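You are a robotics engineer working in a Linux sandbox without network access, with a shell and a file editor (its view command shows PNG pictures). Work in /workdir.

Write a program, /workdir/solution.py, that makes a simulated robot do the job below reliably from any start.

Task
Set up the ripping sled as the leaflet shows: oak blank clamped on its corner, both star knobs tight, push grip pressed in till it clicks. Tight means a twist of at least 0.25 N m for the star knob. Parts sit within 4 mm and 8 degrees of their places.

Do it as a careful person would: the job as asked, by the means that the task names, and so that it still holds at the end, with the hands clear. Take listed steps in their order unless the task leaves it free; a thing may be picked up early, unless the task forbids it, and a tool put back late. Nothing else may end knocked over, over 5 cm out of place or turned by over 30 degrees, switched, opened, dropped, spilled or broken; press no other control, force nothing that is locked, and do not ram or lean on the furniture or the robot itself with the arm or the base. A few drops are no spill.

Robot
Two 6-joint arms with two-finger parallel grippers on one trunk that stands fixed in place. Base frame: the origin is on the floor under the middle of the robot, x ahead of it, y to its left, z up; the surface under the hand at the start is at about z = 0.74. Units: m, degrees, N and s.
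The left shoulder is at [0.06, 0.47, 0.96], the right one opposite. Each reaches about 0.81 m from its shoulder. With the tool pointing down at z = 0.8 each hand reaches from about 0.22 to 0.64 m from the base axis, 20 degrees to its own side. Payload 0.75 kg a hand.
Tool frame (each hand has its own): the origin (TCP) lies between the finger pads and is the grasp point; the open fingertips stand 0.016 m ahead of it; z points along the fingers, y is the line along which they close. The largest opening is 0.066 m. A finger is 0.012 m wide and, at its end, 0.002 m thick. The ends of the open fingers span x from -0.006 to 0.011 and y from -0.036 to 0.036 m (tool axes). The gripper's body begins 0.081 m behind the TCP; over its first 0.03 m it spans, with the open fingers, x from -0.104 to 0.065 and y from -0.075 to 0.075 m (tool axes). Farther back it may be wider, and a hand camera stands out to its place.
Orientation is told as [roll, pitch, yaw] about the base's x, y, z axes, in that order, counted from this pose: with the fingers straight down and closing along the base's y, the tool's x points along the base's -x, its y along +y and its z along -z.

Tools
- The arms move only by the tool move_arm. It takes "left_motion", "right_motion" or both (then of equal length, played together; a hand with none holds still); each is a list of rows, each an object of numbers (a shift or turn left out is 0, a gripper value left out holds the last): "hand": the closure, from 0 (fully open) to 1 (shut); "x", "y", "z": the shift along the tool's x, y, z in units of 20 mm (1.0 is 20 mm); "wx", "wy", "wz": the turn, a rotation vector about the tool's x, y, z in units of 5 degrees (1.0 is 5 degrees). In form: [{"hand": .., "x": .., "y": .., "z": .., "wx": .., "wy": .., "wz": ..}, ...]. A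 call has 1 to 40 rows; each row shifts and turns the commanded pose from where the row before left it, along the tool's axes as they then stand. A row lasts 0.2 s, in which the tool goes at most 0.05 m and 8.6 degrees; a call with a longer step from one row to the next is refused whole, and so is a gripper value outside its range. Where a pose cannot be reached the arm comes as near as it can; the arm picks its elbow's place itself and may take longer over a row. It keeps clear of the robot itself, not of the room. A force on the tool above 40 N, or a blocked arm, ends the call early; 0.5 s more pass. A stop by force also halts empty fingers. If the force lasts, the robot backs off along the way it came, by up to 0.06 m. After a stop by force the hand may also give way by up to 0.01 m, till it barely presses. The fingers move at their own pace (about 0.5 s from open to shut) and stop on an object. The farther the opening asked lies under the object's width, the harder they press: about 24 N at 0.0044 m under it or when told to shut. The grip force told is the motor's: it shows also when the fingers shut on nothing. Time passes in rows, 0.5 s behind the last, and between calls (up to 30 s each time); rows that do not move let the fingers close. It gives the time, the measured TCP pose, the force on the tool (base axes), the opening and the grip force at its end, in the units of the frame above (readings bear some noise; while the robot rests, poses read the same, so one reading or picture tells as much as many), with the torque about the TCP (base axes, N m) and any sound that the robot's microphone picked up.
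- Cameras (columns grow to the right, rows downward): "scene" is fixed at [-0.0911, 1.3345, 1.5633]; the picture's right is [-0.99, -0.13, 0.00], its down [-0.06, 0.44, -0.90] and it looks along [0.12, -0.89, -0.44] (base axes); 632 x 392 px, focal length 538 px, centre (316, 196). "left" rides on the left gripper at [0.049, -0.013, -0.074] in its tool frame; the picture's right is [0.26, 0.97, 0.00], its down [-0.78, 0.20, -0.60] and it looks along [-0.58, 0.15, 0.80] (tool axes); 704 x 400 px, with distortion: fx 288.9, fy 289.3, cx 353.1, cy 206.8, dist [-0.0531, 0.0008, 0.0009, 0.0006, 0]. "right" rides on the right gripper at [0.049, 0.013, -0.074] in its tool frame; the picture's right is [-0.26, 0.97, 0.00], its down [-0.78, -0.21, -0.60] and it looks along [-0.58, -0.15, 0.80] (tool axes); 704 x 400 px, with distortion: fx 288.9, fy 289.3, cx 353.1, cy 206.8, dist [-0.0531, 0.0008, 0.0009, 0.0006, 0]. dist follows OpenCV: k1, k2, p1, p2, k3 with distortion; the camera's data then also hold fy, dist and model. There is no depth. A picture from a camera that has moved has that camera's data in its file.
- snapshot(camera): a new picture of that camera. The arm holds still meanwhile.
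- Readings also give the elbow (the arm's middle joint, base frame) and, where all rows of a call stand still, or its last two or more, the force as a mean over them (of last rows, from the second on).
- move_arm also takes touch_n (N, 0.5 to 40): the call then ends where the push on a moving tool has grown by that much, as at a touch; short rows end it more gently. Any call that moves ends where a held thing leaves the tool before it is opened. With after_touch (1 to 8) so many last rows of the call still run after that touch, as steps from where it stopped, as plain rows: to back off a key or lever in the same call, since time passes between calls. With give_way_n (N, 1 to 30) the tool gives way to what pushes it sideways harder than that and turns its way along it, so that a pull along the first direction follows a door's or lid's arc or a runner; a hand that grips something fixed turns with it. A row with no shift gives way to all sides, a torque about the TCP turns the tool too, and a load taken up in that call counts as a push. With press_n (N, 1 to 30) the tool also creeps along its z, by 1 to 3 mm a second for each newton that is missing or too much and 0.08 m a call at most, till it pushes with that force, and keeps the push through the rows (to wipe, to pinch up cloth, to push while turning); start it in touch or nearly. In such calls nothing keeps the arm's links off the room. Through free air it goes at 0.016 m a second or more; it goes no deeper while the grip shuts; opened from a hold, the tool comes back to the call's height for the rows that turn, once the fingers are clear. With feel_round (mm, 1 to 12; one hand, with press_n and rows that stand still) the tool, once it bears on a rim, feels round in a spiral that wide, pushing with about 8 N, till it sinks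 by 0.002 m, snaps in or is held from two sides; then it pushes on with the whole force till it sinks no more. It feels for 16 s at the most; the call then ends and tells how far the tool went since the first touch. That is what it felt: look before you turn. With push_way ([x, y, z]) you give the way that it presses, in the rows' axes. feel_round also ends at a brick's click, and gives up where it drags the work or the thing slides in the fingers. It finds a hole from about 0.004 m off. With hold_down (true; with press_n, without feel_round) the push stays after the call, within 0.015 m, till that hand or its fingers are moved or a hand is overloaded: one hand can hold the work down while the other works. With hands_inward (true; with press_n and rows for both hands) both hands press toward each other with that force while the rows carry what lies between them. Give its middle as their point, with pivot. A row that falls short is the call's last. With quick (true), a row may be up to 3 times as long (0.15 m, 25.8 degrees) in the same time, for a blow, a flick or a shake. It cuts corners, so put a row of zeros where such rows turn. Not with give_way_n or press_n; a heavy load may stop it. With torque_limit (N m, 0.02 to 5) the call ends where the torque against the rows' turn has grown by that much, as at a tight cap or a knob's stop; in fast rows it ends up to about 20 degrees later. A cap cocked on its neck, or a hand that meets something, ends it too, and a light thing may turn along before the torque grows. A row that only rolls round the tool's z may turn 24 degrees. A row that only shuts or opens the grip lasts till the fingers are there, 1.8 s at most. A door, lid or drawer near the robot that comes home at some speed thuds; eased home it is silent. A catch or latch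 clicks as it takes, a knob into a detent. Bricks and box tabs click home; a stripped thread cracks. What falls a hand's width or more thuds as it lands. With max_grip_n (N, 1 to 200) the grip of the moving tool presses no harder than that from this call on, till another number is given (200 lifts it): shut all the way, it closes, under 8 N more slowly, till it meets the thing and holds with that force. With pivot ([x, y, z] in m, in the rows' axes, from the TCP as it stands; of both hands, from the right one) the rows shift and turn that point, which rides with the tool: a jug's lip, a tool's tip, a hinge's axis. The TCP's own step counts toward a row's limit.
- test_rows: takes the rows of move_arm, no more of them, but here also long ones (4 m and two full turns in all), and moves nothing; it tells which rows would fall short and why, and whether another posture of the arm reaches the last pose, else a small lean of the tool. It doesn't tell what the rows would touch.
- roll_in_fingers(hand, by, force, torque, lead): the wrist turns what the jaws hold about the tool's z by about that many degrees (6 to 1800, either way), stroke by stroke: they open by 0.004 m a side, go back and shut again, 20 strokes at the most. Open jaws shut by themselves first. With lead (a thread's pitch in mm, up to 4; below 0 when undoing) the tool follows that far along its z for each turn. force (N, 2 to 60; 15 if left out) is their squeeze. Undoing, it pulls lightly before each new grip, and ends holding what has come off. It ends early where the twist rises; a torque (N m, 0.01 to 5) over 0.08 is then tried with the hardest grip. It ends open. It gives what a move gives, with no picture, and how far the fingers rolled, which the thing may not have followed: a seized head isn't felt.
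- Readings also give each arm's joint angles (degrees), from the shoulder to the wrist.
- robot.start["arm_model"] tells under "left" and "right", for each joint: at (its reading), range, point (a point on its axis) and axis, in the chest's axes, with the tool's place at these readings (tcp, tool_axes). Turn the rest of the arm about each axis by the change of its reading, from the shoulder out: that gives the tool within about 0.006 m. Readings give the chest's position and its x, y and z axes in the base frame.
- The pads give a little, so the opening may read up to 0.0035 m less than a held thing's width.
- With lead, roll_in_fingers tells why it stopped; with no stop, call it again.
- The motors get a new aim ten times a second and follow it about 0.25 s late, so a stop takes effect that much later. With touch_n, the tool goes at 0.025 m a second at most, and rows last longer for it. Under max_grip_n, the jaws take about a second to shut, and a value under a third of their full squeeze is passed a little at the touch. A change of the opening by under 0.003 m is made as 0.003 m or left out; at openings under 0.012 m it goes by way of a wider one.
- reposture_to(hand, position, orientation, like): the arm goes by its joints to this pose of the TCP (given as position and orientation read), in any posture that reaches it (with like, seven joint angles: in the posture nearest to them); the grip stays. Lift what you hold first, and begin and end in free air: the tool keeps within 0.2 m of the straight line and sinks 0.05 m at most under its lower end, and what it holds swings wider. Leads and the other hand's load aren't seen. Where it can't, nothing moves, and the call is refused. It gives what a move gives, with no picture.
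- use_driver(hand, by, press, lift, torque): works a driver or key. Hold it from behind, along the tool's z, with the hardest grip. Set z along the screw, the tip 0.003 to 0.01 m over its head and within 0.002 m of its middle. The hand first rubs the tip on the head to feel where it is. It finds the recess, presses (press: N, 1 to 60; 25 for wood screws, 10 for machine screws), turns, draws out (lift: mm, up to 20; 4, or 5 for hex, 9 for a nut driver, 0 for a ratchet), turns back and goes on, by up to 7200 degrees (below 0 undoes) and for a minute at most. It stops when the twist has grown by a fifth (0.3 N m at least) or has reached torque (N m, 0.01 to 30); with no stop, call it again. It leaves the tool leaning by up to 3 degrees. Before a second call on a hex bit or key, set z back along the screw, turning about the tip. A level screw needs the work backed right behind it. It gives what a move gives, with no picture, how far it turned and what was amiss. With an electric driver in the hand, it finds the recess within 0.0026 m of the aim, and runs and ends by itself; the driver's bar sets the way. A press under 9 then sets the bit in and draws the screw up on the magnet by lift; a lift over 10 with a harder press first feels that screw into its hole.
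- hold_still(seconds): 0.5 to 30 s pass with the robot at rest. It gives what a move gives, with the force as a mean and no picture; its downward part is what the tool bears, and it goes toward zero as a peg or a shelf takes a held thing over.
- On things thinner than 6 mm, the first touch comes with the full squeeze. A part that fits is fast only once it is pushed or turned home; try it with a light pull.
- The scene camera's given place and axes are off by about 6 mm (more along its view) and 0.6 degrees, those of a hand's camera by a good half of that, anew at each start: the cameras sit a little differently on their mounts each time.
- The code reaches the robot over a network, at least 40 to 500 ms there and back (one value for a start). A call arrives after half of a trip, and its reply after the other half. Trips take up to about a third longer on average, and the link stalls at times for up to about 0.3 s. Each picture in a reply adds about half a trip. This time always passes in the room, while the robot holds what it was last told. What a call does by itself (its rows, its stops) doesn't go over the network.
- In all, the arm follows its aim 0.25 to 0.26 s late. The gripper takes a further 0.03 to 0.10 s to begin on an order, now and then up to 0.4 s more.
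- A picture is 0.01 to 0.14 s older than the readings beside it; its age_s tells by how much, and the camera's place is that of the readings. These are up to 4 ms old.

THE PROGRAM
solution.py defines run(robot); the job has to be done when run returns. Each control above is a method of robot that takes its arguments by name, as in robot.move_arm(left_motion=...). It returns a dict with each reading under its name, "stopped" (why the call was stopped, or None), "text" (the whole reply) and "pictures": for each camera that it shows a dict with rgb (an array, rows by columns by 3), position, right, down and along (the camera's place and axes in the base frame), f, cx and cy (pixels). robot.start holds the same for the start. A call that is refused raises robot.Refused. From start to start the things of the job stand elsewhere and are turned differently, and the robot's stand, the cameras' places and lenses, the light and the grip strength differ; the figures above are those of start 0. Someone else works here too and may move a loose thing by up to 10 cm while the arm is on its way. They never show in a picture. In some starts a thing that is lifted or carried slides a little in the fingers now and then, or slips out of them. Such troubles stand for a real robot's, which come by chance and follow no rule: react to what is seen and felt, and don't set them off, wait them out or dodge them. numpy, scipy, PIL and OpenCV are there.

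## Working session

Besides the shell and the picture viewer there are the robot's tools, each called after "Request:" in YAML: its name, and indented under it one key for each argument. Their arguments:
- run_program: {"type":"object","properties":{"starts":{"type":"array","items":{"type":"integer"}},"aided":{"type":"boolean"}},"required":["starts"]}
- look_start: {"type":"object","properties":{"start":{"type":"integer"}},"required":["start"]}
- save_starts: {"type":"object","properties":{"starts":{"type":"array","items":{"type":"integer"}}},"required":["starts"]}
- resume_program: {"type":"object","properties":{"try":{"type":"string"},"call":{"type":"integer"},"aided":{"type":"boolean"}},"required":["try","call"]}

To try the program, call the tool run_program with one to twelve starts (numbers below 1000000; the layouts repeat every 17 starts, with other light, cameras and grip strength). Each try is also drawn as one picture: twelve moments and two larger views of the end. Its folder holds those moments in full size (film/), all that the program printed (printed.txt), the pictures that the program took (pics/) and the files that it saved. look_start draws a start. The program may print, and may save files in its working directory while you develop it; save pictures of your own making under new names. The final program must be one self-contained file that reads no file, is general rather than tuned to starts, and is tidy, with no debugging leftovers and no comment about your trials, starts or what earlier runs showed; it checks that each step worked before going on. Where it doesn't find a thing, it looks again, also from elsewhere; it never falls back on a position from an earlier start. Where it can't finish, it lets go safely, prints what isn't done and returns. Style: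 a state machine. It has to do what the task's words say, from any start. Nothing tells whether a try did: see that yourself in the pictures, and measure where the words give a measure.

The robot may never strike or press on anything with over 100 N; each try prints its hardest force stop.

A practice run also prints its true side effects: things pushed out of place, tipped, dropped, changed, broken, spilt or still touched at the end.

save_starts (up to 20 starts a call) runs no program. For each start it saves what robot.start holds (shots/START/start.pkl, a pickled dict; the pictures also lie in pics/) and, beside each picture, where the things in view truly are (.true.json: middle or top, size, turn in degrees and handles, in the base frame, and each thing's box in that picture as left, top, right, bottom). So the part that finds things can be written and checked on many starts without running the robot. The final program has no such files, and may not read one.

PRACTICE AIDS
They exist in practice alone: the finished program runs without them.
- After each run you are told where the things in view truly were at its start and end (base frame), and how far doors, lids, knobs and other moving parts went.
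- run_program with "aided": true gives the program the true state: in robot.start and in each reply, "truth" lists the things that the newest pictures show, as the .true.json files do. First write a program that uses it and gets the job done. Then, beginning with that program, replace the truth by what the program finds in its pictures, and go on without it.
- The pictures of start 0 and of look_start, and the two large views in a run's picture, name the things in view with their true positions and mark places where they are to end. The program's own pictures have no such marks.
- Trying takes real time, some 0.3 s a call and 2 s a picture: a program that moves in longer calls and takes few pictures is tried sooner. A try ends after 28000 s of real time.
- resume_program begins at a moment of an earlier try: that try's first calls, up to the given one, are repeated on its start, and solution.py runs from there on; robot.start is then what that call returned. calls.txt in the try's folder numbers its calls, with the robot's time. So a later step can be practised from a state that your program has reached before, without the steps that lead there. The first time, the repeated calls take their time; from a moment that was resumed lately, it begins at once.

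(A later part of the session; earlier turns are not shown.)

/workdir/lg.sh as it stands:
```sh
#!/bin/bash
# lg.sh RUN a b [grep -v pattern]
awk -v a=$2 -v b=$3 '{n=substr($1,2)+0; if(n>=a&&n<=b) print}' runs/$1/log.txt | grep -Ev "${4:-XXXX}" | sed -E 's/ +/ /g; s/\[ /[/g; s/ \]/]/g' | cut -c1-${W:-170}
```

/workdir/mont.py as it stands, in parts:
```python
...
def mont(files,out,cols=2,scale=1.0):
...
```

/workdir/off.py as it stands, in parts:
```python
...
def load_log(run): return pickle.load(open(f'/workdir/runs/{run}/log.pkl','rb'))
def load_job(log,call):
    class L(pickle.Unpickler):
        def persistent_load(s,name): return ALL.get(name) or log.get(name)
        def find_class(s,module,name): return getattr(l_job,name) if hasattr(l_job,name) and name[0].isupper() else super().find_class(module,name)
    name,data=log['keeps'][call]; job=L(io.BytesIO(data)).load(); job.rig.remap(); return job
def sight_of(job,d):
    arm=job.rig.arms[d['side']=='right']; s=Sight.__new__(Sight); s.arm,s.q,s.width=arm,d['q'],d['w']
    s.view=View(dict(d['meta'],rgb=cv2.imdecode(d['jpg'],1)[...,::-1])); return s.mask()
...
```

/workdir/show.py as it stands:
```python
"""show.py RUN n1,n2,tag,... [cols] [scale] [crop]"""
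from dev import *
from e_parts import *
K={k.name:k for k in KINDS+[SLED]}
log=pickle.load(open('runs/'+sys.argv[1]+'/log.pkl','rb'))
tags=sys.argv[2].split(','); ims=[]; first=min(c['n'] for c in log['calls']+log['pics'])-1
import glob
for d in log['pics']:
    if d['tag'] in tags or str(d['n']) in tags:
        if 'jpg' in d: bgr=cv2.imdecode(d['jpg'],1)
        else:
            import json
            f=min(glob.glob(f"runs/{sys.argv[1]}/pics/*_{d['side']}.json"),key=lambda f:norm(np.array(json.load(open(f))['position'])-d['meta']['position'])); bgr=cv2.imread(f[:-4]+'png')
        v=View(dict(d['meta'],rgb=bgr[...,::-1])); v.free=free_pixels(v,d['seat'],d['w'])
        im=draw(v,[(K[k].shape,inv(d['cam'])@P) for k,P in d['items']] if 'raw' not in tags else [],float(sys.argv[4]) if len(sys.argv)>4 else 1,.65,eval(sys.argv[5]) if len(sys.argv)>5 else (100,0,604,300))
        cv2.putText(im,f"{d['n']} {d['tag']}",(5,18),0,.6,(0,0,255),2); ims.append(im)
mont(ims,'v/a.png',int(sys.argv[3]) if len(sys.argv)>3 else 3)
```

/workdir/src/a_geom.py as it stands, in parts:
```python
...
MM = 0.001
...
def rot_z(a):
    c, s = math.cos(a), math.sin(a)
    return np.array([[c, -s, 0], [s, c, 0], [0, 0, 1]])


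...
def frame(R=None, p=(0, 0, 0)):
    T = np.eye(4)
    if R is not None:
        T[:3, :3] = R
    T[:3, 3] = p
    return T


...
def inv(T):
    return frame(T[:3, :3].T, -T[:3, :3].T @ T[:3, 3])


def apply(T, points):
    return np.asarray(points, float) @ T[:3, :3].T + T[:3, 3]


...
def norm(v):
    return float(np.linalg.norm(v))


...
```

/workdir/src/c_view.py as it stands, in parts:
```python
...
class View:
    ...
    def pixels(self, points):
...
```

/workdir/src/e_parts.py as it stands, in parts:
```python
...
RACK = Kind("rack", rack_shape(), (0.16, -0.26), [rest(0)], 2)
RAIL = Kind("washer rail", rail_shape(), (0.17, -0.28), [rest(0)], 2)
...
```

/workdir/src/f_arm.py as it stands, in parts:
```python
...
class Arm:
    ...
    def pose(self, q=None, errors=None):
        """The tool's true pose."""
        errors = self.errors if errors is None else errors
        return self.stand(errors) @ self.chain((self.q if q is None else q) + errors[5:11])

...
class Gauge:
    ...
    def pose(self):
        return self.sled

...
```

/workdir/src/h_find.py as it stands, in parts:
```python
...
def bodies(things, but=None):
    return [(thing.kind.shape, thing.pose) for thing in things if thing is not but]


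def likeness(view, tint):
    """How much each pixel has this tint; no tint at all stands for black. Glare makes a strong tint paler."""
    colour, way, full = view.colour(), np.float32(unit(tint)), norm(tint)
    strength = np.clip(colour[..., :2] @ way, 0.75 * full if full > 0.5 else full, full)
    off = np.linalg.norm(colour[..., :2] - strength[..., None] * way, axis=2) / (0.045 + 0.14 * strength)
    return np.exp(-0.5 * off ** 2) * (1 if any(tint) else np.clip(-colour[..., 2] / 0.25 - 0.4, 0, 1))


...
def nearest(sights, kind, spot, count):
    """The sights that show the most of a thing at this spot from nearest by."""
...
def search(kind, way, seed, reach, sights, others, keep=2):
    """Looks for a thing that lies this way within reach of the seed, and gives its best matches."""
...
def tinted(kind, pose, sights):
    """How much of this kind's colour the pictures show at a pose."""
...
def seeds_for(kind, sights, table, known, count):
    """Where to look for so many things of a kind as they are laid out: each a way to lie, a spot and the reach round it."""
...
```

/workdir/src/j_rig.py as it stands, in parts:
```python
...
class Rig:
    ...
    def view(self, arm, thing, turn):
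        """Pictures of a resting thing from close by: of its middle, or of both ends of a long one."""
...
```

```bash
cd /workdir; W=170 ./lg.sh 037_start158 0 110 "lower|sled|settled" | head -70; echo ......; W=170 ./lg.sh 037_start158 500 850 "lower|sled|settled" | head -90
```

```text
[0] SURVEY t 0
[14] mount left 0.86
[14] roamed 0.81 -> 0.81 628 [2.2 4.2 -8.3 1.5 2. 0.3]
[44] mount right 0.82
[44] roamed 0.32 -> 0.83 608 [-11.1 17.6 7.1 2.3 -0.1 2.3]
[60] found rack 0.70 0.59 [517.6 -365.8 745.9] lying 0
[60] next rack 0.52 0.48 [809.1 383.3 746.7]
[60] found blank 0.69 0.63 [316.8 -74.6 751.8] lying 0
[60] found clamp bar 0.72 0.69 [536. 116.9 744.4] lying 0
[60] found clamp bar 0.70 0.66 [634. 216.8 744.8] lying 0
[60] found vee block 0.65 0.63 [423.4 283.1 752.2] lying 0
[60] found vee block 0.64 0.61 [321.9 217.6 751.9] lying 0
[60] next vee block 0.28 0.26 [664.2 336.1 752.]
[60] found end stop 0.73 0.69 [416.3 213.2 762.6] lying 0
[60] found end stop 0.65 0.64 [630.8 136. 762.3] lying 0
[60] next end stop 0.39 0.35 [738.9 391.9 762.2]
[60] found heel post 0.59 0.54 [390.8 -281.3 774.7] lying 0
[60] found heel post 0.47 0.45 [641.2 -139.5 774.1] lying 0
[60] next heel post 0.28 0.26 [723.3 -127.7 775.7]
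[60] found push grip 0.59 0.54 [630.9 -3.5 750.9] lying 0
[60] next push grip 0.35 0.31 [659. 320.9 743.7]
[60] found star knob 0.56 0.52 [571.6 -287.6 745.8] lying 0
[60] found star knob 0.56 0.50 [318.2 -293.3 749.] lying 0
[60] next star knob 0.32 0.30 [601.7 455.9 746.6]
[60] suspect 0.55161494 [172.7 -531.1 854.8] lying 0
[60] suspect 0.4751955 [143.2 -528.1 855.5] lying 0
[60] suspect 0.46991897 [605.6 463.4 736.6] lying 0
[60] suspect 0.45652917 [539.4 329.2 741.1] lying 0
[60] suspect 0.45595086 [542.2 462.3 736.5] lying 0
[60] suspect 0.45348695 [541.7 399. 737.7] lying 0
[60] suspect 0.44712478 [170.8 -463.1 842.7] lying 0
[60] suspect 0.43828174 [188.7 -441.4 848.] lying 0
[60] suspect 0.43 [611.3 327.4 735.7] lying 0
[60] suspect 0.4275519 [603. 394.7 739.3] lying 0
[60] suspect 0.37 [684.9 407.7 734.] lying 0
[60] suspect 0.36991414 [317.1 -361.6 740.3] lying 0
[67] examined 0.1046205 0.20 [175.2 -501.2 850.4] lying 1 up [0.3 0.3 -0.9]
[69] TROUBLE the right arm is kept from its way 
[69] RECOVER t 166
[71] CHOOSE t 168
[71] PLAN vee block [423.4 283.1 752.2] left tilt 18 > 18 pad [0. 0. 15.] cost 1.85 to [459.4 -10.3 749.5]
[71] FETCH t 168
[75] askew 0.64 0.64 [1.5 -0.8 -0.3 -0.6 -0.3 0.2]
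[75] locate vee block 0.64 0.56 248 [1.4 -0.6 -0.1 -0. -0. 0.]
[78] askew 0.60 0.60 [0. 0.1 -0.2 -0.4 -0.2 0.]
[78] locate vee block 0.60 0.55 435 [-0. 0.2 -0.2 -0. -0.1 -0.]
[80] grip 35.20 of 36.00 tool moved [1.1 1.3 1.2 -0. 0.4 -0.]
[81] CARRY t 191
[81] tight travel -7.67
[83] behold vee block 0.82 144 [1.6 -0.3 -0.2 0.3 0.9 -0.3] [0.82, 0.82, 0.82, 0.81]
[83] INSERT t 198
[85] behold vee block 0.78 144 [0.1 -0.1 -0.3 -0.2 0.1 0.] [0.78, 0.78, 0.77, 0.77]
[95] entered [-1.1 0.8 -0.4]
[98] behold vee block 0.72 144 [0.1 -0.1 -0.2 0.5 0.1 0.1] [0.72, 0.72, 0.71, 0.71]
[98] IN [0.7 -0.3 0.5] [0.6 0. -0.]
[101] CHECK t 222
[104] SEATED? vee block 0.73 252 [0.8 0.1 0. 0.8 -0.1 -0.1] free 0.72 [1. 0.3 0.2 1.5 -0.5 -0.]
[104] TICK t 225
[104] DONE vee block
[104] CHOOSE t 225
[104] PLAN vee block [321.9 217.6 751.9] left tilt 0 ~ 0 pad [0. 0. 15.] cost 6.07 to [350. 125. 736.5]
[104] FETCH t 225
[107] locate vee block 0.68 0.62 248 [0.1 -0.9 0.2 -0. -0.1 -0.4]
[110] askew 0.56 0.56 [0.1 -1. 0.6 -0.4 -0.4 0.]
[110] locate vee block 0.56 0.48 496 [0. -0.9 0.6 -0. -0.2 -0.]
......
[502] felt: stopped in row 3 (right hand): it sank and bears again, or is held from two sides; the commanded pose is now t
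[503] felt [-2.5 -3.7 -2.6]
[504] behold clamp bar 0.72 182 [0.2 -0.1 0.1 3.1 -2.3 -0.1] [0.72, 0.72, 0.62, 0.73]
[504] roamed 0.28 -> 0.52 141 [-3. -3.2 0.2 0.1 -0.1 -1.]
[504] IN [-2.6 -4. -2.8] [-3.6 -1.5 0.6]
[507] CHECK t 876
[510] roamed 0.62 -> 0.62 222 [-2.8 -3.4 0.1 0.1 -0.1 -1.]
[510] SEATED? clamp bar 0.79 170 [-0.8 -0.6 -0.3 0.1 0.2 1.] free 0.79 [-0.2 -0.6 -1.7 0.2 -0.6 1.2]
[510] TICK t 878
[510] DONE clamp bar
[510] CHOOSE t 878
[510] SEEK t 878
[524] examined 0.5690428 0.62 [555.8 -112.4 749.2] lying 1 up [0.5 0.7 -0.5]
[524] askew 0.00 0.77 [0.8 -0.9 0.1 -0.4 0.6 0.1]
[524] locate washer 0.77 0.59 54 [0.8 -0.9 0.1 -0.4 0.6 0.1]
[524] CHOOSE t 906
[524] TROUBLE the washer isn't where it was 
[524] RECOVER t 906
[526] WRITE_OFF t 938
[526] CHOOSE t 938
[526] SEEK t 938
[540] examined 0.28512707 0.36 [527.1 -83.8 829.3] lying 1 up [0.4 -0.6 -0.7]
[548] suspect 0.62813044 [547.2 328.3 738.2] lying 0
[548] suspect 0.587448 [611.6 328.1 737.2] lying 0
[548] suspect 0.4462822 [306.1 -392.6 735.] lying 0
[548] suspect 0.41660944 [305.3 -343.8 738.4] lying 0
[548] suspect 0.41 [335.1 -344.5 735.9] lying 0
[548] suspect 0.38 [360.2 -378. 732.9] lying 0
[548] suspect 0.3602773 [375.6 -354. 736.1] lying 0
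[555] examined 0.2876396 0.33 [542.1 330.7 739.2] lying 0 up [0.2 0.1 1.]
[562] examined 0.31471345 0.35 [600.7 322.8 741.7] lying 1 up [0.4 -0.3 0.9]
[598] suspect 0.46316695 [609.5 326.1 741.4] lying 0
[598] suspect 0.4428156 [612.4 460. 738.4] lying 0
[598] suspect 0.4355075 [546.8 461.6 736.3] lying 0
[598] suspect 0.43101522 [541.7 397.5 736.9] lying 0
[598] suspect 0.42 [546.2 329.5 733.5] lying 0
[598] suspect 0.4123228 [610.9 390.8 738.7] lying 0
[598] suspect 0.3928244 [318.1 -360.7 736.5] lying 0
[598] suspect 0.3820493 [691.7 474.3 739.2] lying 1
[598] suspect 0.34364143 [381.2 -345.6 738.] lying 0
[605] examined 0.36491153 0.41 [602.8 456.2 741.9] lying 1 up [0.6 -0.1 0.8]
[612] examined 0.30498233 0.35 [549.5 462.5 734.1] lying 0 up [-0. 0. 1.]
[619] examined 0.30 0.35 [549. 392.6 733.6] lying 0 up [0. 0. 1.]
[626] examined 0.32190493 0.39 [607.6 392.9 739.5] lying 0 up [-0.3 0.1 1.]
[626] TROUBLE the washer isn't to be found 
[626] RECOVER t 1163
[628] CHOOSE t 1168
[628] SEEK t 1168
[636] suspect 0.35764962 [476.6 8.8 824.8] lying 0
[644] examined 0.35 0.52 [498.7 -8.5 846.1] lying 1 up [-0.1 -0.8 -0.6]
[652] examined 0.3782879 0.47 [518.1 -103.8 765.1] lying 1 up [0.4 0.8 -0.5]
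[660] suspect 0.5291291 [538.3 334.5 736.6] lying 0
[660] suspect 0.52674687 [611.9 328.2 737.3] lying 0
[660] suspect 0.47 [268.5 -458. 729.7] lying 1
[660] suspect 0.46749935 [377. -371.1 736.8] lying 0
[660] suspect 0.40260896 [303.8 -385.7 735.9] lying 0
[660] suspect 0.38234976 [299.4 -353.3 734.6] lying 0
[660] suspect 0.36070755 [886.8 -200.3 738.5] lying 1
[660] suspect 0.34761074 [332.8 -364.3 735.8] lying 0
[667] examined 0.27645797 0.31 [542.2 330.5 738.4] lying 0 up [0.1 0.1 1.]
[674] examined 0.32290813 0.38 [599.5 323.8 742.2] lying 0 up [0.3 -0.1 1.]
[710] suspect 0.53 [545.8 437. 732.6] lying 1
[710] suspect 0.49 [614.7 466.7 736.1] lying 0
[710] suspect 0.59 [591.9 525.2 732.9] lying 0
[710] suspect 0.48710394 [547.8 466.5 737.1] lying 0
[710] suspect 0.43294612 [604.6 396.4 739.1] lying 0
[710] suspect 0.42507678 [888.1 -200. 737.9] lying 1
[710] suspect 0.40427503 [548. 393. 740.] lying 0
[710] suspect 0.39466348 [608.9 321.1 739.2] lying 0
[710] suspect 0.36 [550.9 495.4 732.3] lying 0
[710] suspect 0.34 [548.3 329.2 733.1] lying 0
[717] examined 0.30829957 0.37 [539.4 455.9 742.9] lying 1 up [0.5 0.3 0.8]
[722] tight travel -7.42
[724] examined 0.33699125 0.39 [608.2 460.8 734.9] lying 0 up [-0.1 -0. 1.]
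[727] tight travel -10.88
[729] tight travel -9.18
[731] examined 0.18631242 0.25 [593.2 517.4 736.3] lying 0 up [0. -0. 1.]
[738] examined 0.29012436 0.34 [540.4 466. 743.] lying 0 up [0.2 -0.2 0.9]
[738] TROUBLE the washer isn't to be found 
[738] RECOVER t 1425
[740] CHOOSE t 1430
[740] SEEK t 1430
[755] examined 0.3295648 0.43 [524. -83.4 831.1] lying 1 up [0.6 0.4 -0.7]
[763] suspect 0.62527055 [603.1 328.6 738.7] lying 0
[763] suspect 0.59181345 [546.9 327.9 738.5] lying 0
[763] suspect 0.3581168 [561.9 -287.3 759.2] lying 0
[763] suspect 0.3598897 [887. -232.3 744.] lying 1
[763] suspect 0.42 [735.4 320.1 735.5] lying 0
[770] examined 0.33915898 0.39 [600.9 323.4 738.8] lying 1 up [0.4 -0.2 0.9]
[777] examined 0.30 0.34 [537. 324.4 735.6] lying 0 up [0.1 -0.1 1.]
```

```bash
cd /workdir && grep -n "PLAN washer" runs/037_start153/log.txt | head -20; grep -E "TROUBLE|DONE|HEARD" runs/037_start153/log.txt | cut -c1-120 | head -60
```

```text
406:[526] PLAN washer [ 270.6 -309.6  754.1] right tilt 5 > 0 pad [0. 0. 1.] cost 1.06 to [447.1 -94.6 826.8]
433:[560] PLAN washer [ 326.7 -309.2  754.1] right tilt 22 > 24 pad [0. 0. 1.] cost 2.49 to [447.2  45.6 826.9]
[95] DONE vee block
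[144] DONE vee block
[178] DONE end stop
[206] DONE end stop
[275]    HEARD snap
[277] DONE push grip
[311] DONE heel post
[350] DONE heel post
[405] DONE blank
[412] TROUBLE the clamp bar isn't where it was 
[471] DONE clamp bar
[526] DONE clamp bar
[560] DONE washer
[699] TROUBLE the washer doesn't go in 
[759] TROUBLE the right arm is kept from its way 
[888] TROUBLE the washer doesn't go in 
[1023] TROUBLE the washer doesn't go in 
[1150] TROUBLE the washer doesn't go in 
[1285] TROUBLE the washer doesn't go in 
[1415] TROUBLE the washer doesn't go in 
[1549] TROUBLE the washer doesn't go in 
[1672] TROUBLE the washer doesn't go in 
[1793] TROUBLE the washer doesn't go in 
[1920] TROUBLE the washer doesn't go in 
```

View /workdir/runs/037_start158/film.png

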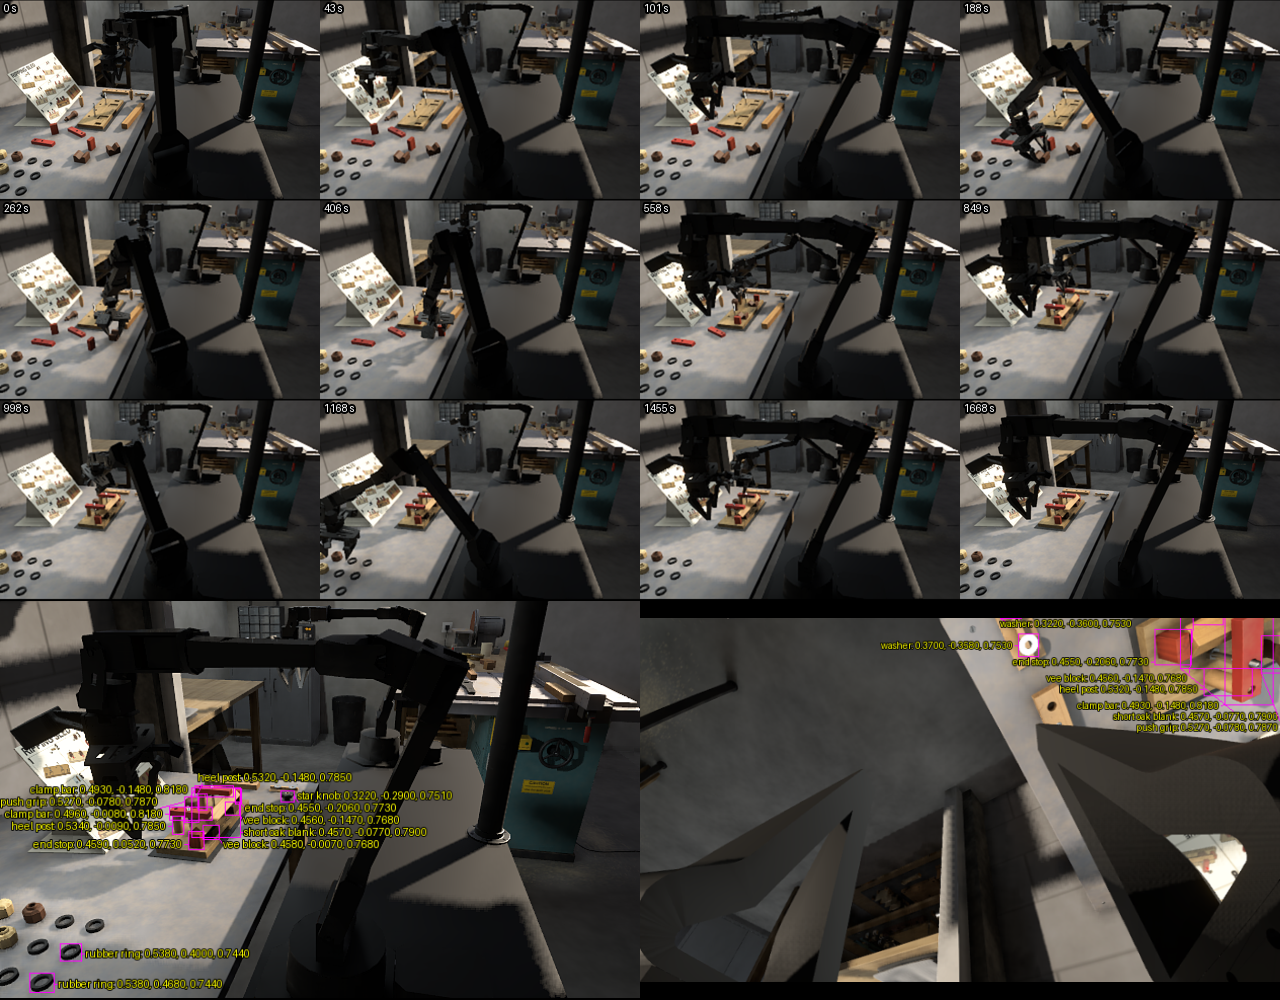

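```bash
cd /workdir && cat src/e_parts.py | sed -n 95,180p; cat src/g_space.py
```

```text
        radius = mean + 1.57 * np.cos(6 * angle)
        rim = np.c_[radius * np.cos(angle), radius * np.sin(angle), np.full(96, z)] * MM
        shape.add(rim, unit(np.roll(rim, -1, 0) - np.roll(rim, 1, 0)))
    shape.circle(*mm(6.4, 23))
    shape.circle(*mm(4.4, 23))
    shape.circle(*mm(5.1, 0))
    shape.rod(*mm(9.05, 0, 7.3))
    shape.solid(prism_planes(polygon(9 * MM), *mm(7.3, 13.3)))
    shape.solid(prism_planes(polygon(19.4 * MM, sides=6), *mm(13.3, 22.8)))
    return shape


def blank_shape():
    """The origin is the blank's middle; it is long along y."""
    shape = Shape(2.5 * MM)
    outline = rectangle(*mm(29.2, 238.3))
    shape.cage(outline, *mm(-14.6, 14.6))
    shape.solid(prism_planes(outline, *mm(-14.6, 14.6)))
    return shape


def rack_shape():
    shape = box_shape(176, 36, 18, spacing=2.5)
    for x in (-65, 65):
        shape.circle(*mm(6.5, 18, x))
    return shape


def rail_shape():
    """The holder of the washers: a flat foot with a ridge along it."""
    shape = box_shape(90, 40, 4, spacing=2)
    ridge = rectangle(*mm(90, 8))
    shape.loop(ridge, 12 * MM)
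    shape.solid(prism_planes(ridge, 0, 12 * MM))
    return shape


def rest(height, about_x=0, about_y=0):
    return frame(rot_y(about_y * DEG) @ rot_x(about_x * DEG), (0, 0, height * MM))


class Kind:
    """One kind of thing.

    tint: its log red and log blue against green, beside the table's; rests: the ways it can lie, the usual one
    first; turns: how many turns about its z leave it the same; flips: the same for turns about its x or y;
    pinches: where the fingers may take it: the point between the pads, their axis, the width there, a demerit;
    leans: it may well lie askew; rim: the fingers can take it all round, though it doesn't look the same.
    """

    def __init__(self, name, shape, tint, rests, turns, flips=(1, 1), pinches=(), count=1, leans=False, rim=False):
        self.name, self.shape, self.tint, self.rests, self.turns = name, shape, tint, rests, turns
        self.pinches, self.count, self.leans, self.round = pinches, count, leans, turns > 12
        self.cloud = shape.cloud()
        self.middle = np.round((self.cloud.min(0) + self.cloud.max(0)) / 2, 5)
        self.radius = float(np.linalg.norm(self.cloud - self.middle, axis=1).max())
        self.alike = np.array([shift(*self.middle) @ frame(rot_z(a) @ rot_y(b) @ rot_x(c)) @ shift(*-self.middle)
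                               for a in circle(turns) for b in circle(flips[1]) for c in circle(flips[0])])
        self.as_good = np.array([frame(rot_z(a)) for a in circle(24)]) if rim else self.alike

    def lying(self, pose):
        """The number of the rest that this pose comes nearest to."""
        return int(np.argmax([((way @ self.alike)[:, 2, :3] @ pose[2, :3]).max() for way in self.rests]))


SLED = Kind("sled", sled_shape(), (0.12, -0.27), [rest(21)], 1)
RACK = Kind("rack", rack_shape(), (0.16, -0.26), [rest(0)], 2)
RAIL = Kind("washer rail", rail_shape(), (0.17, -0.28), [rest(0)], 2)
VEE = Kind("vee block", vee_shape(), (0.28, -0.21), [rest(0), rest(24, 0, 90), rest(18, 90), rest(29.8, 180)], 2,
           count=2, pinches=[((0, 0, 15), "y", 36, 0), ((15, 0, 19), "y", 36, 2), ((0, 0, 17), "x", 48, 0.3)])
STOP = Kind("end stop", box_shape(29.4, 15.4, 51.7), (0.74, -0.23), [rest(0), rest(7.7, 90), rest(14.7, 0, 90)], 2, (2, 1),
            count=2, pinches=[((0, 0, z), axis, width, (z - 26) / 20)
                              for z in (26, 35, 44) for axis, width in (("y", 16), ("x", 30))])
GRIP = Kind("push grip", grip_shape(), (0.28, -0.2), [rest(10.1, 0, 83)], 24,
            leans=True, pinches=[((0, 0, 21), "y", 21.6, 0), ((0, 0, 29), "y", 18.8, 0), ((0, 0, 61), "y", 34.8, 1)])
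POST = Kind("heel post", post_shape(), (0.23, -0.33), [rest(0), rest(11, 0, 90)], 24,
            count=2, pinches=[((0, 0, z), "y", 22, (z - 28) / 20) for z in (28, 40, 52)])
BLANK = Kind("blank", blank_shape(), (0.21, -0.38), [rest(15)], 2, (1, 4),
             pinches=[((0, y, 0), "x", 30, y / 12) for y in (0, 22)])
BAR = Kind("clamp bar", bar_shape(), (0.7, -0.07), [rest(0), rest(54.2, 0, -90), rest(11.9, 90)], 1, (2, 1),
           count=2, pinches=[((x, 0, 8.5), "y", 24, abs(x) / 25) for x in (0, 17, -22)] + [((-20, 0, 8), "z", 16, 2)])
WASHER = Kind("washer", washer_shape(), (0, 0), [rest(0), rest(5, 0, 38)], 24,
              count=2, leans=True, pinches=[((0, 0, 1), "y", 24, 0)])
KNOB = Kind("star knob", knob_shape(), (0, 0), [rest(0), rest(8.4, 0, 60), rest(19, 0, 90), rest(23, 180)], 6,
            count=2, rim=True, pinches=[((0, 0, 18), "y", 38.5, 0), ((0, 0, 15.5), "y", 38.5, 3), ((0, 0, 3), "y", 18, 1)])
KINDS = [RACK, RAIL, BLANK, BAR, VEE, STOP, POST, GRIP, KNOB, WASHER]
from f_arm import *


# ---------------------------------------------------------------- free space

GRIPPER_BOXES = [((-25, 25), (-75, 75), (-108, -81)), ((25, 66), (-30, 30), (-100, -68)),
                 ((-106, -25), (-24, 24), (-150, -98)), ((-30, 30), (-32, 32), (-215, -108))]
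# A finger's sections: z, then its span in x and its span out from the pad.
FINGER_SECTIONS = np.array([(16, -1.3, 8.4, 0, 2.3), (-34, -19.5, 19, 5, 24), (-50, -25, 28, 6.5, 28), (-81, -25, 22, 8, 32)])


def skin(spans, spacing):
    """Points on the faces of a box."""
    axes = [np.linspace(a, b, max(2, round((b - a) / spacing) + 1)) for a, b in spans]
    grid = np.stack(np.meshgrid(*axes), -1).reshape(-1, 3)
    return grid[np.isclose(grid[:, :, None], np.array(spans)[None]).any((1, 2))]


def finger_skin():
    """Points all over a finger, in millimetres; toward its root they keep a margin round it."""
    rings = []
    for z in np.r_[16, 12, 8:-76:-6]:
        x0, x1, y0, y1 = (np.interp(-z, -FINGER_SECTIONS[:, 0], column) for column in FINGER_SECTIONS[:, 1:].T)
        margin = np.interp(-z, (-12, 30), (0, 2.5))
        ring = skin(((x0 - margin, x1 + margin), (y0, y1 + margin), (z - 100, z + 100)), 5.5)
        rings.append(ring[ring[:, 2] == np.unique(ring[:, 2])[1]] * [1, 1, 0] + [0, 0, z])
    return np.vstack(rings)


def gripper_shape():
    """The gripper and its nearly shut fingers, with room to spare."""
    shape = Shape(20 * MM)
    for x, y, z in np.array(GRIPPER_BOXES + [((-25, 28), (-40, 40), (-81, -20)), ((-5, 10), (-18, 18), (-20, 6))]) * MM:
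        outline = rectangle(np.ptp(x) + 0.02, np.ptp(y) + 0.02, x.mean(), y.mean())
        shape.cage(outline, z[0] - 0.01, z[1] + 0.01)
        shape.solid(prism_planes(outline, z[0] - 0.01, z[1] + 0.01))
    return shape


GRIPPER = gripper_shape()
BODY_SKIN = np.vstack([skin(spans, 13) for spans in GRIPPER_BOXES]) * MM
BODY_MARGIN = 5 * MM
FINGER_SKIN = finger_skin()
FINGER_TIP = FINGER_SKIN[FINGER_SKIN[:, 2] == 16]
# The front edge of the platform that the arms stand on, with room to spare: its x and z.
PLATFORM = (0.178, 0.85)


def solid_span(planes, x, y):
    """How low and how high a convex solid reaches over these spots; beside it, infinity and minus infinity."""
    room = planes[:, 3] - x[..., None] * planes[:, 0] - y[..., None] * planes[:, 1]
    slope = np.where(np.abs(planes[:, 2]) < 1e-6, 1e-6, planes[:, 2])
    top = np.where(slope > 0, room / slope, np.inf).min(-1)
    bottom = np.where(slope < 0, room / slope, -np.inf).max(-1)
    return np.where(top > bottom, bottom, np.inf), np.where(top > bottom, top, -np.inf)


class Space:
    """How far any point is from the table and from what stands on it."""

    CELL = 2.5 * MM
    LAYER = 3 * MM
    CORNER = np.array([0.0, -0.8])
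    X, Y = np.meshgrid(np.arange(400) * CELL + CORNER[0], np.arange(640) * CELL + CORNER[1], indexing="ij")
    FAR = 0.04

    def __init__(self, table, clutter, bare, bodies, hollow=False):
        self.table = table
        self.heights = np.maximum(clutter, np.float32((self.X < PLATFORM[0]) * (PLATFORM[1] - table)))
        for shape, pose in bodies:
            self.stamp(self.heights, shape, shift(z=-table) @ pose, hollow)
        self.open = cv2.distanceTransform(np.uint8(bare & (self.heights < MM)), cv2.DIST_L2, 3) * self.CELL
        self.levels = np.r_[np.arange(40) * self.LAYER, 0.12 + np.arange(16) * 4 * self.LAYER]
        self.distance = np.empty((len(self.levels),) + self.X.shape, np.float16)
        below = np.zeros(self.X.shape, np.float32)
        for k, level in enumerate(self.levels):
            beside = cv2.distanceTransform((self.heights < level).astype(np.uint8), cv2.DIST_L2, 3) * self.CELL
            rise = level - self.levels[max(k - 1, 0)]
            below = np.minimum(np.minimum(np.maximum(beside - self.CELL / 2, 0), below + rise), self.FAR)
            self.distance[k] = below

    @classmethod
    def cells(cls, points):
        index = np.rint((points[..., :2] - cls.CORNER) / cls.CELL).astype(np.intp)
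        return np.clip(index[..., 0], 0, cls.X.shape[0] - 1), np.clip(index[..., 1], 0, cls.X.shape[1] - 1)

    @classmethod
    def stamp(cls, heights, shape, pose, hollow=False):
        rows, cols = cls.cells(apply(pose, shape.cloud()))
        area = np.s_[max(rows.min() - 8, 0):rows.max() + 9, max(cols.min() - 8, 0):cols.max() + 9]
        for planes, cavities in shape.solids:
            placed = moved_planes(planes, pose)
            placed[:, 3] += 0.6 * MM * (1 - np.abs(placed[:, 2]))
            tops = solid_span(placed, cls.X[area], cls.Y[area])[1]
            for cavity in cavities if hollow else ():
                low, high = solid_span(moved_planes(cavity, pose), cls.X[area], cls.Y[area])
                tops = np.where(high > tops, np.minimum(low, tops), tops)
            heights[area] = np.maximum(heights[area], tops)

    def clear(self, poses, points):
        """For each pose, the least distance of these points of it from anything; below zero within something."""
        where = np.float32(points) @ np.float32(poses[..., :3, :3]).swapaxes(-1, -2) + np.float32(poses[..., None, :3, 3])
        rows, cols = self.cells(where)
        z = where[..., 2] - self.table
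        layer = np.clip(np.searchsorted(self.levels, z) - 1, 0, len(self.levels) - 1)
        over = z - self.heights[rows, cols]
        return np.minimum(self.distance[layer, rows, cols] + self.LAYER / 2, over).min(-1)

    def bears(self, poses, points, levels):
        """For each pose, whether there is ground at its level, or above it, under all of these points of it."""
        where = points @ poses[..., :3, :3].swapaxes(-1, -2) + poses[..., None, :3, 3]
        return self.heights[self.cells(where)].min(-1) + self.table > levels

    def room(self, poses, points):
        """For each pose, how much bare table there is all round under these points of it."""
        return self.open[self.cells(points @ poses[:, :3, :3].swapaxes(1, 2) + poses[:, None, :3, 3])].min(1)

    def gripper(self, poses, width):
        """The fingers' clearance, or what the body's counts for, whose place is less sure."""
        fingers = self.clear(poses, np.vstack(on_fingers(FINGER_SKIN, width)))
        return np.minimum(fingers, 0.6 * (self.clear(poses, BODY_SKIN) - BODY_MARGIN))
```

```bash
cd /workdir && cat > t54.py <<'EOF'
from off import *
run=sys.argv[1]; spot=np.array(eval(sys.argv[2])); log=load_log(run); keeps=sorted(log['keeps']); job=load_job(log,keeps[1] if len(sys.argv)<4 else int(sys.argv[3])); rig=job.rig
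sights=[sight_of(job,d) for d in log['pics'] if d['n']<=60]
print(len(sights),rig.table)
near=nearest(sights,RAIL,spot,8); ims=[]
for s in near:
    uv=s.view.pixels(apply(inv(s.camera),spot[None]))[0]; d=log['pics'][sights.index(s)]; bgr=cv2.imdecode(d['jpg'],1)
    M=np.array([[3.,0,200-3*uv[0]],[0,3,150-3*uv[1]]]); im=cv2.warpAffine(bgr,M,(400,300),flags=cv2.INTER_CUBIC)
    lk=cv2.warpAffine(np.uint8(255*likeness(s.view,RAIL.tint)),M,(400,300))
    cv2.putText(im,f"{d['n']} {norm(apply(inv(s.camera),spot))*1000:.0f}",(5,18),0,.6,(0,0,255),2); ims+=[im,cv2.cvtColor(lk,cv2.COLOR_GRAY2BGR)]
mont(ims,'v/a.png',4)
known=[rig.sled]+[t for t in rig.things if t.kind is RACK]
seeds=seeds_for(RAIL,sights,rig.table,known,1)
for w,s,r in seeds:
    ms=search(RAIL,w,s,r,sights,bodies(known)); print(s[:3,3]/MM,[(round(m.score,2),round(float(m.sureness),2),(m.pose[:3,3]/MM).round().tolist(),round(float(tinted(RAIL,m.pose,sights)),2)) for m in ms])
ms=search(RAIL,RAIL.rests[0],frame(rot_z(0),spot),18*MM,sights,bodies(known)); print([(round(m.score,2),round(float(m.sureness),2),(m.pose[:3,3]/MM).round().tolist(),round(float(tinted(RAIL,m.pose,sights)),2)) for m in ms])
EOF
./py t54.py 037_start158 "[0.346,-0.363,0.7365]"
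```

```text
28 0.7364500033659631
[812.5 342.5 736.5] [(0.36, 0.35, [812.0, 341.0, 735.0], 0.83), (0.35, 0.32, [814.0, 358.0, 734.0], 0.84)]
[ 345.  -362.5  736.5] [(0.47, 0.43, [345.0, -364.0, 736.0], 0.49), (0.35, 0.31, [346.0, -362.0, 737.0], 0.49)]
[815.  367.5 736.5] [(0.35, 0.29, [812.0, 365.0, 736.0], 0.87), (0.37, 0.33, [814.0, 358.0, 734.0], 0.84)]
[812.5 392.5 736.5] [(0.35, 0.29, [813.0, 400.0, 736.0], 0.88), (0.36, 0.32, [813.0, 377.0, 735.0], 0.89)]
[(0.47, 0.43, [345.0, -364.0, 736.0], 0.49), (0.42, 0.39, [345.0, -363.0, 736.0], 0.49)]
```

View /workdir/v/a.png

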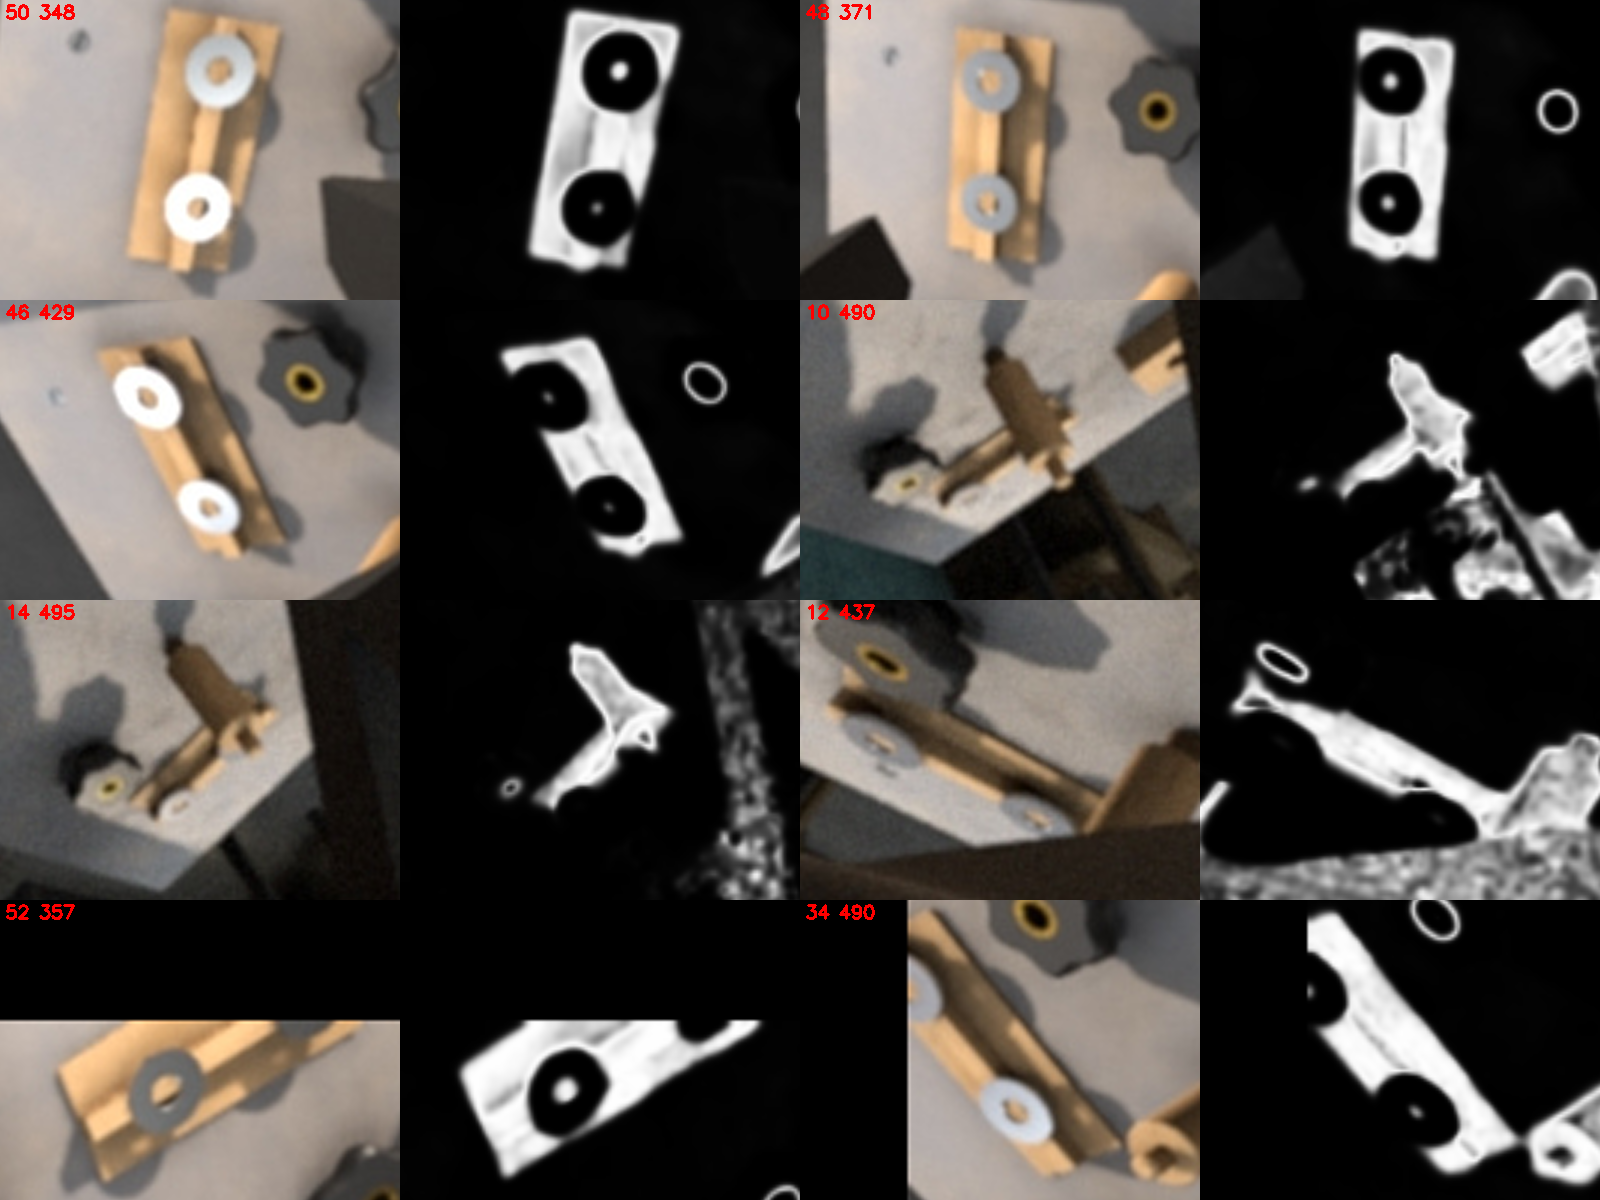

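```bash
cd /workdir && W=150 ./lg.sh 037_start153 560 640 "XXX" | head -70; ./py show.py 037_start153 563,566,571,573,580,581,582,590,592,600,601,602 3 1.1
```

```text
[560] sled 0.65 321 [-0.3 -0.2 -0.1 -0.1 0. -0.1]
[560] SEATED? washer 0.94 94 [0. 1. -0. 0. -0. -0.] free 0.94 [0. 1.1 0. 0.4 -0.1 -0.]
[560] TICK t 837
[560] DONE washer
[560] CHOOSE t 837
[560] PLAN washer [326.7 -309.2 754.1] right tilt 22 > 24 pad [0. 0. 1.] cost 2.49 to [447.2 45.6 826.9]
[560] FETCH t 837
[563] askew 0.73 0.73 [-0.2 -0.1 -0.3 0.1 -0.1 0.]
[563] locate washer 0.73 0.62 104 [-0.3 -0. -0. 0. 0. 0.]
[566] askew 0.67 0.68 [-0.1 0.1 0. 2.5 -0.4 0.]
[566] locate washer 0.67 0.61 208 [-0.1 0. -0.1 0. 0. -0.]
[568] settled [0.3 0.4 0.9 -0.5 0.2 -0.] 1
[569] grip 22.00 of 24.00 tool moved [0.6 -1.6 0.9 -0.2 0.3 -0.2]
[570] CARRY t 856
[572] behold washer 0.94 75 [1.1 0.1 -1. 0.4 -0.4 0.2] [0.94, 0.93, 0.93, 0.88]
[572] sled 0.79 184 [0.3 -0.2 0. 0. -0. 0.2]
[572] INSERT t 864
[574] behold washer 0.94 75 [0.3 0.1 -0.5 0.1 0.3 0.] [0.94, 0.94, 0.91, 0.91]
[574] sled 0.87 132 [0.1 -0.4 0.2 0. 0. 0.1]
[583] settled [-0. 0. 4.7 0.3 0.1 -0.1] 8
[584] entered [-0.2 -0.4 -0.5]
[585] lower [0.6 0.2 7.] [0.3 0.1 0.2] [-0.2 0.8 0.4 -0. 0. 0.4]
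[587] lower [1.5 1.6 7.] [0.3 0.2 -0.1] [0. 0.9 1.5 0.5 -0.2 -0.1]
[588] behold washer 0.95 72 [-1.6 0. -0.8 0.3 2.1 0.2] [0.95, 0.89, 0.9, 0.94]
[588] sled 0.89 144 [-0.1 0.3 0.2 -0.1 0.1 0.]
[588] NOT IN [-0.3 0.4 7.2] [1. 2.3 -0.1]
[590] CARRY t 884
[592] behold washer 0.94 72 [0. -0. -0. 0.3 0.3 0.1] [0.94, 0.95, 0.94, 0.87]
[592] sled 0.81 188 [0.5 -0. -0.1 0. -0. 0.]
[592] INSERT t 886
[594] behold washer 0.94 72 [-0. -0. 0. 0.2 -0.3 0.1] [0.94, 0.94, 0.77, 0.93]
[594] sled 0.90 130 [-0.1 -0.4 0.3 0. 0. -0.]
[603] settled [0.6 0.1 3.1 0.5 -0.4 0.2] 8
[604] entered [-0.2 -0. -2.6]
[606] lower [0.2 0.6 7.] [-0. -0.2 -0.3] [0. 1.4 0.6 0.5 0.3 -0.1]
[607] behold washer 0.95 72 [-0. -0. 0. 0.2 0.3 0.1] [0.95, 0.96, 0.96, 0.89]
[607] sled 0.90 149 [-0.3 0.3 0.1 -0.1 0.1 0.]
[607] NOT IN [0.4 0. 7.3] [-0.1 0.2 -0.3]
[609] CARRY t 905
[611] behold washer 0.94 72 [0. -0. -0. 0.3 0.5 0.1] [0.94, 0.94, 0.72, 0.92]
[611] sled 0.87 166 [0.2 0.2 0. 0. -0. -0.]
[611] INSERT t 906
[613] behold washer 0.91 72 [0.1 0. -0.1 0.4 -0. 0.1] [0.91, 0.91, 0.71, 0.83]
[613] sled 0.90 127 [-0.4 -0.4 0.2 0. 0. 0.]
[622] settled [-0.8 1. -1.3 0.2 0. 0.1] 8
[623] entered [0.6 0.2 0.6]
[625] lower [0.8 -0.3 7.6] [0.2 -0.2 0.2] [0.1 1.7 -0.5 0.5 1.2 -0.1]
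[627] lower [0.8 -0. 7.4] [-0. -0.3 0.] [0.1 1.3 0.9 0.3 0.1 -0.1]
[628] behold washer 0.96 72 [-0.1 -0. 0.1 0.2 0.2 0.1] [0.96, 0.96, 0.91, 0.74]
[628] sled 0.89 149 [0.3 0.2 0.3 -0.1 0. -0.]
[628] NOT IN [0.3 0.8 7.3] [-0.2 0.1 0.]
[630] CARRY t 928
[632] behold washer 0.95 72 [0. -0. 0. 0.1 -0.3 0.1] [0.95, 0.95, 0.77, 0.88]
[632] sled 0.82 175 [-0.3 -0.3 -0.4 -0.1 0.1 0.1]
[632] INSERT t 929
[634] behold washer 0.93 72 [0. 0. -0.1 0.1 0.1 0.] [0.93, 0.93, 0.85, 0.75]
[634] sled 0.83 148 [0. 0.1 0.6 0. 0. -0.1]
```

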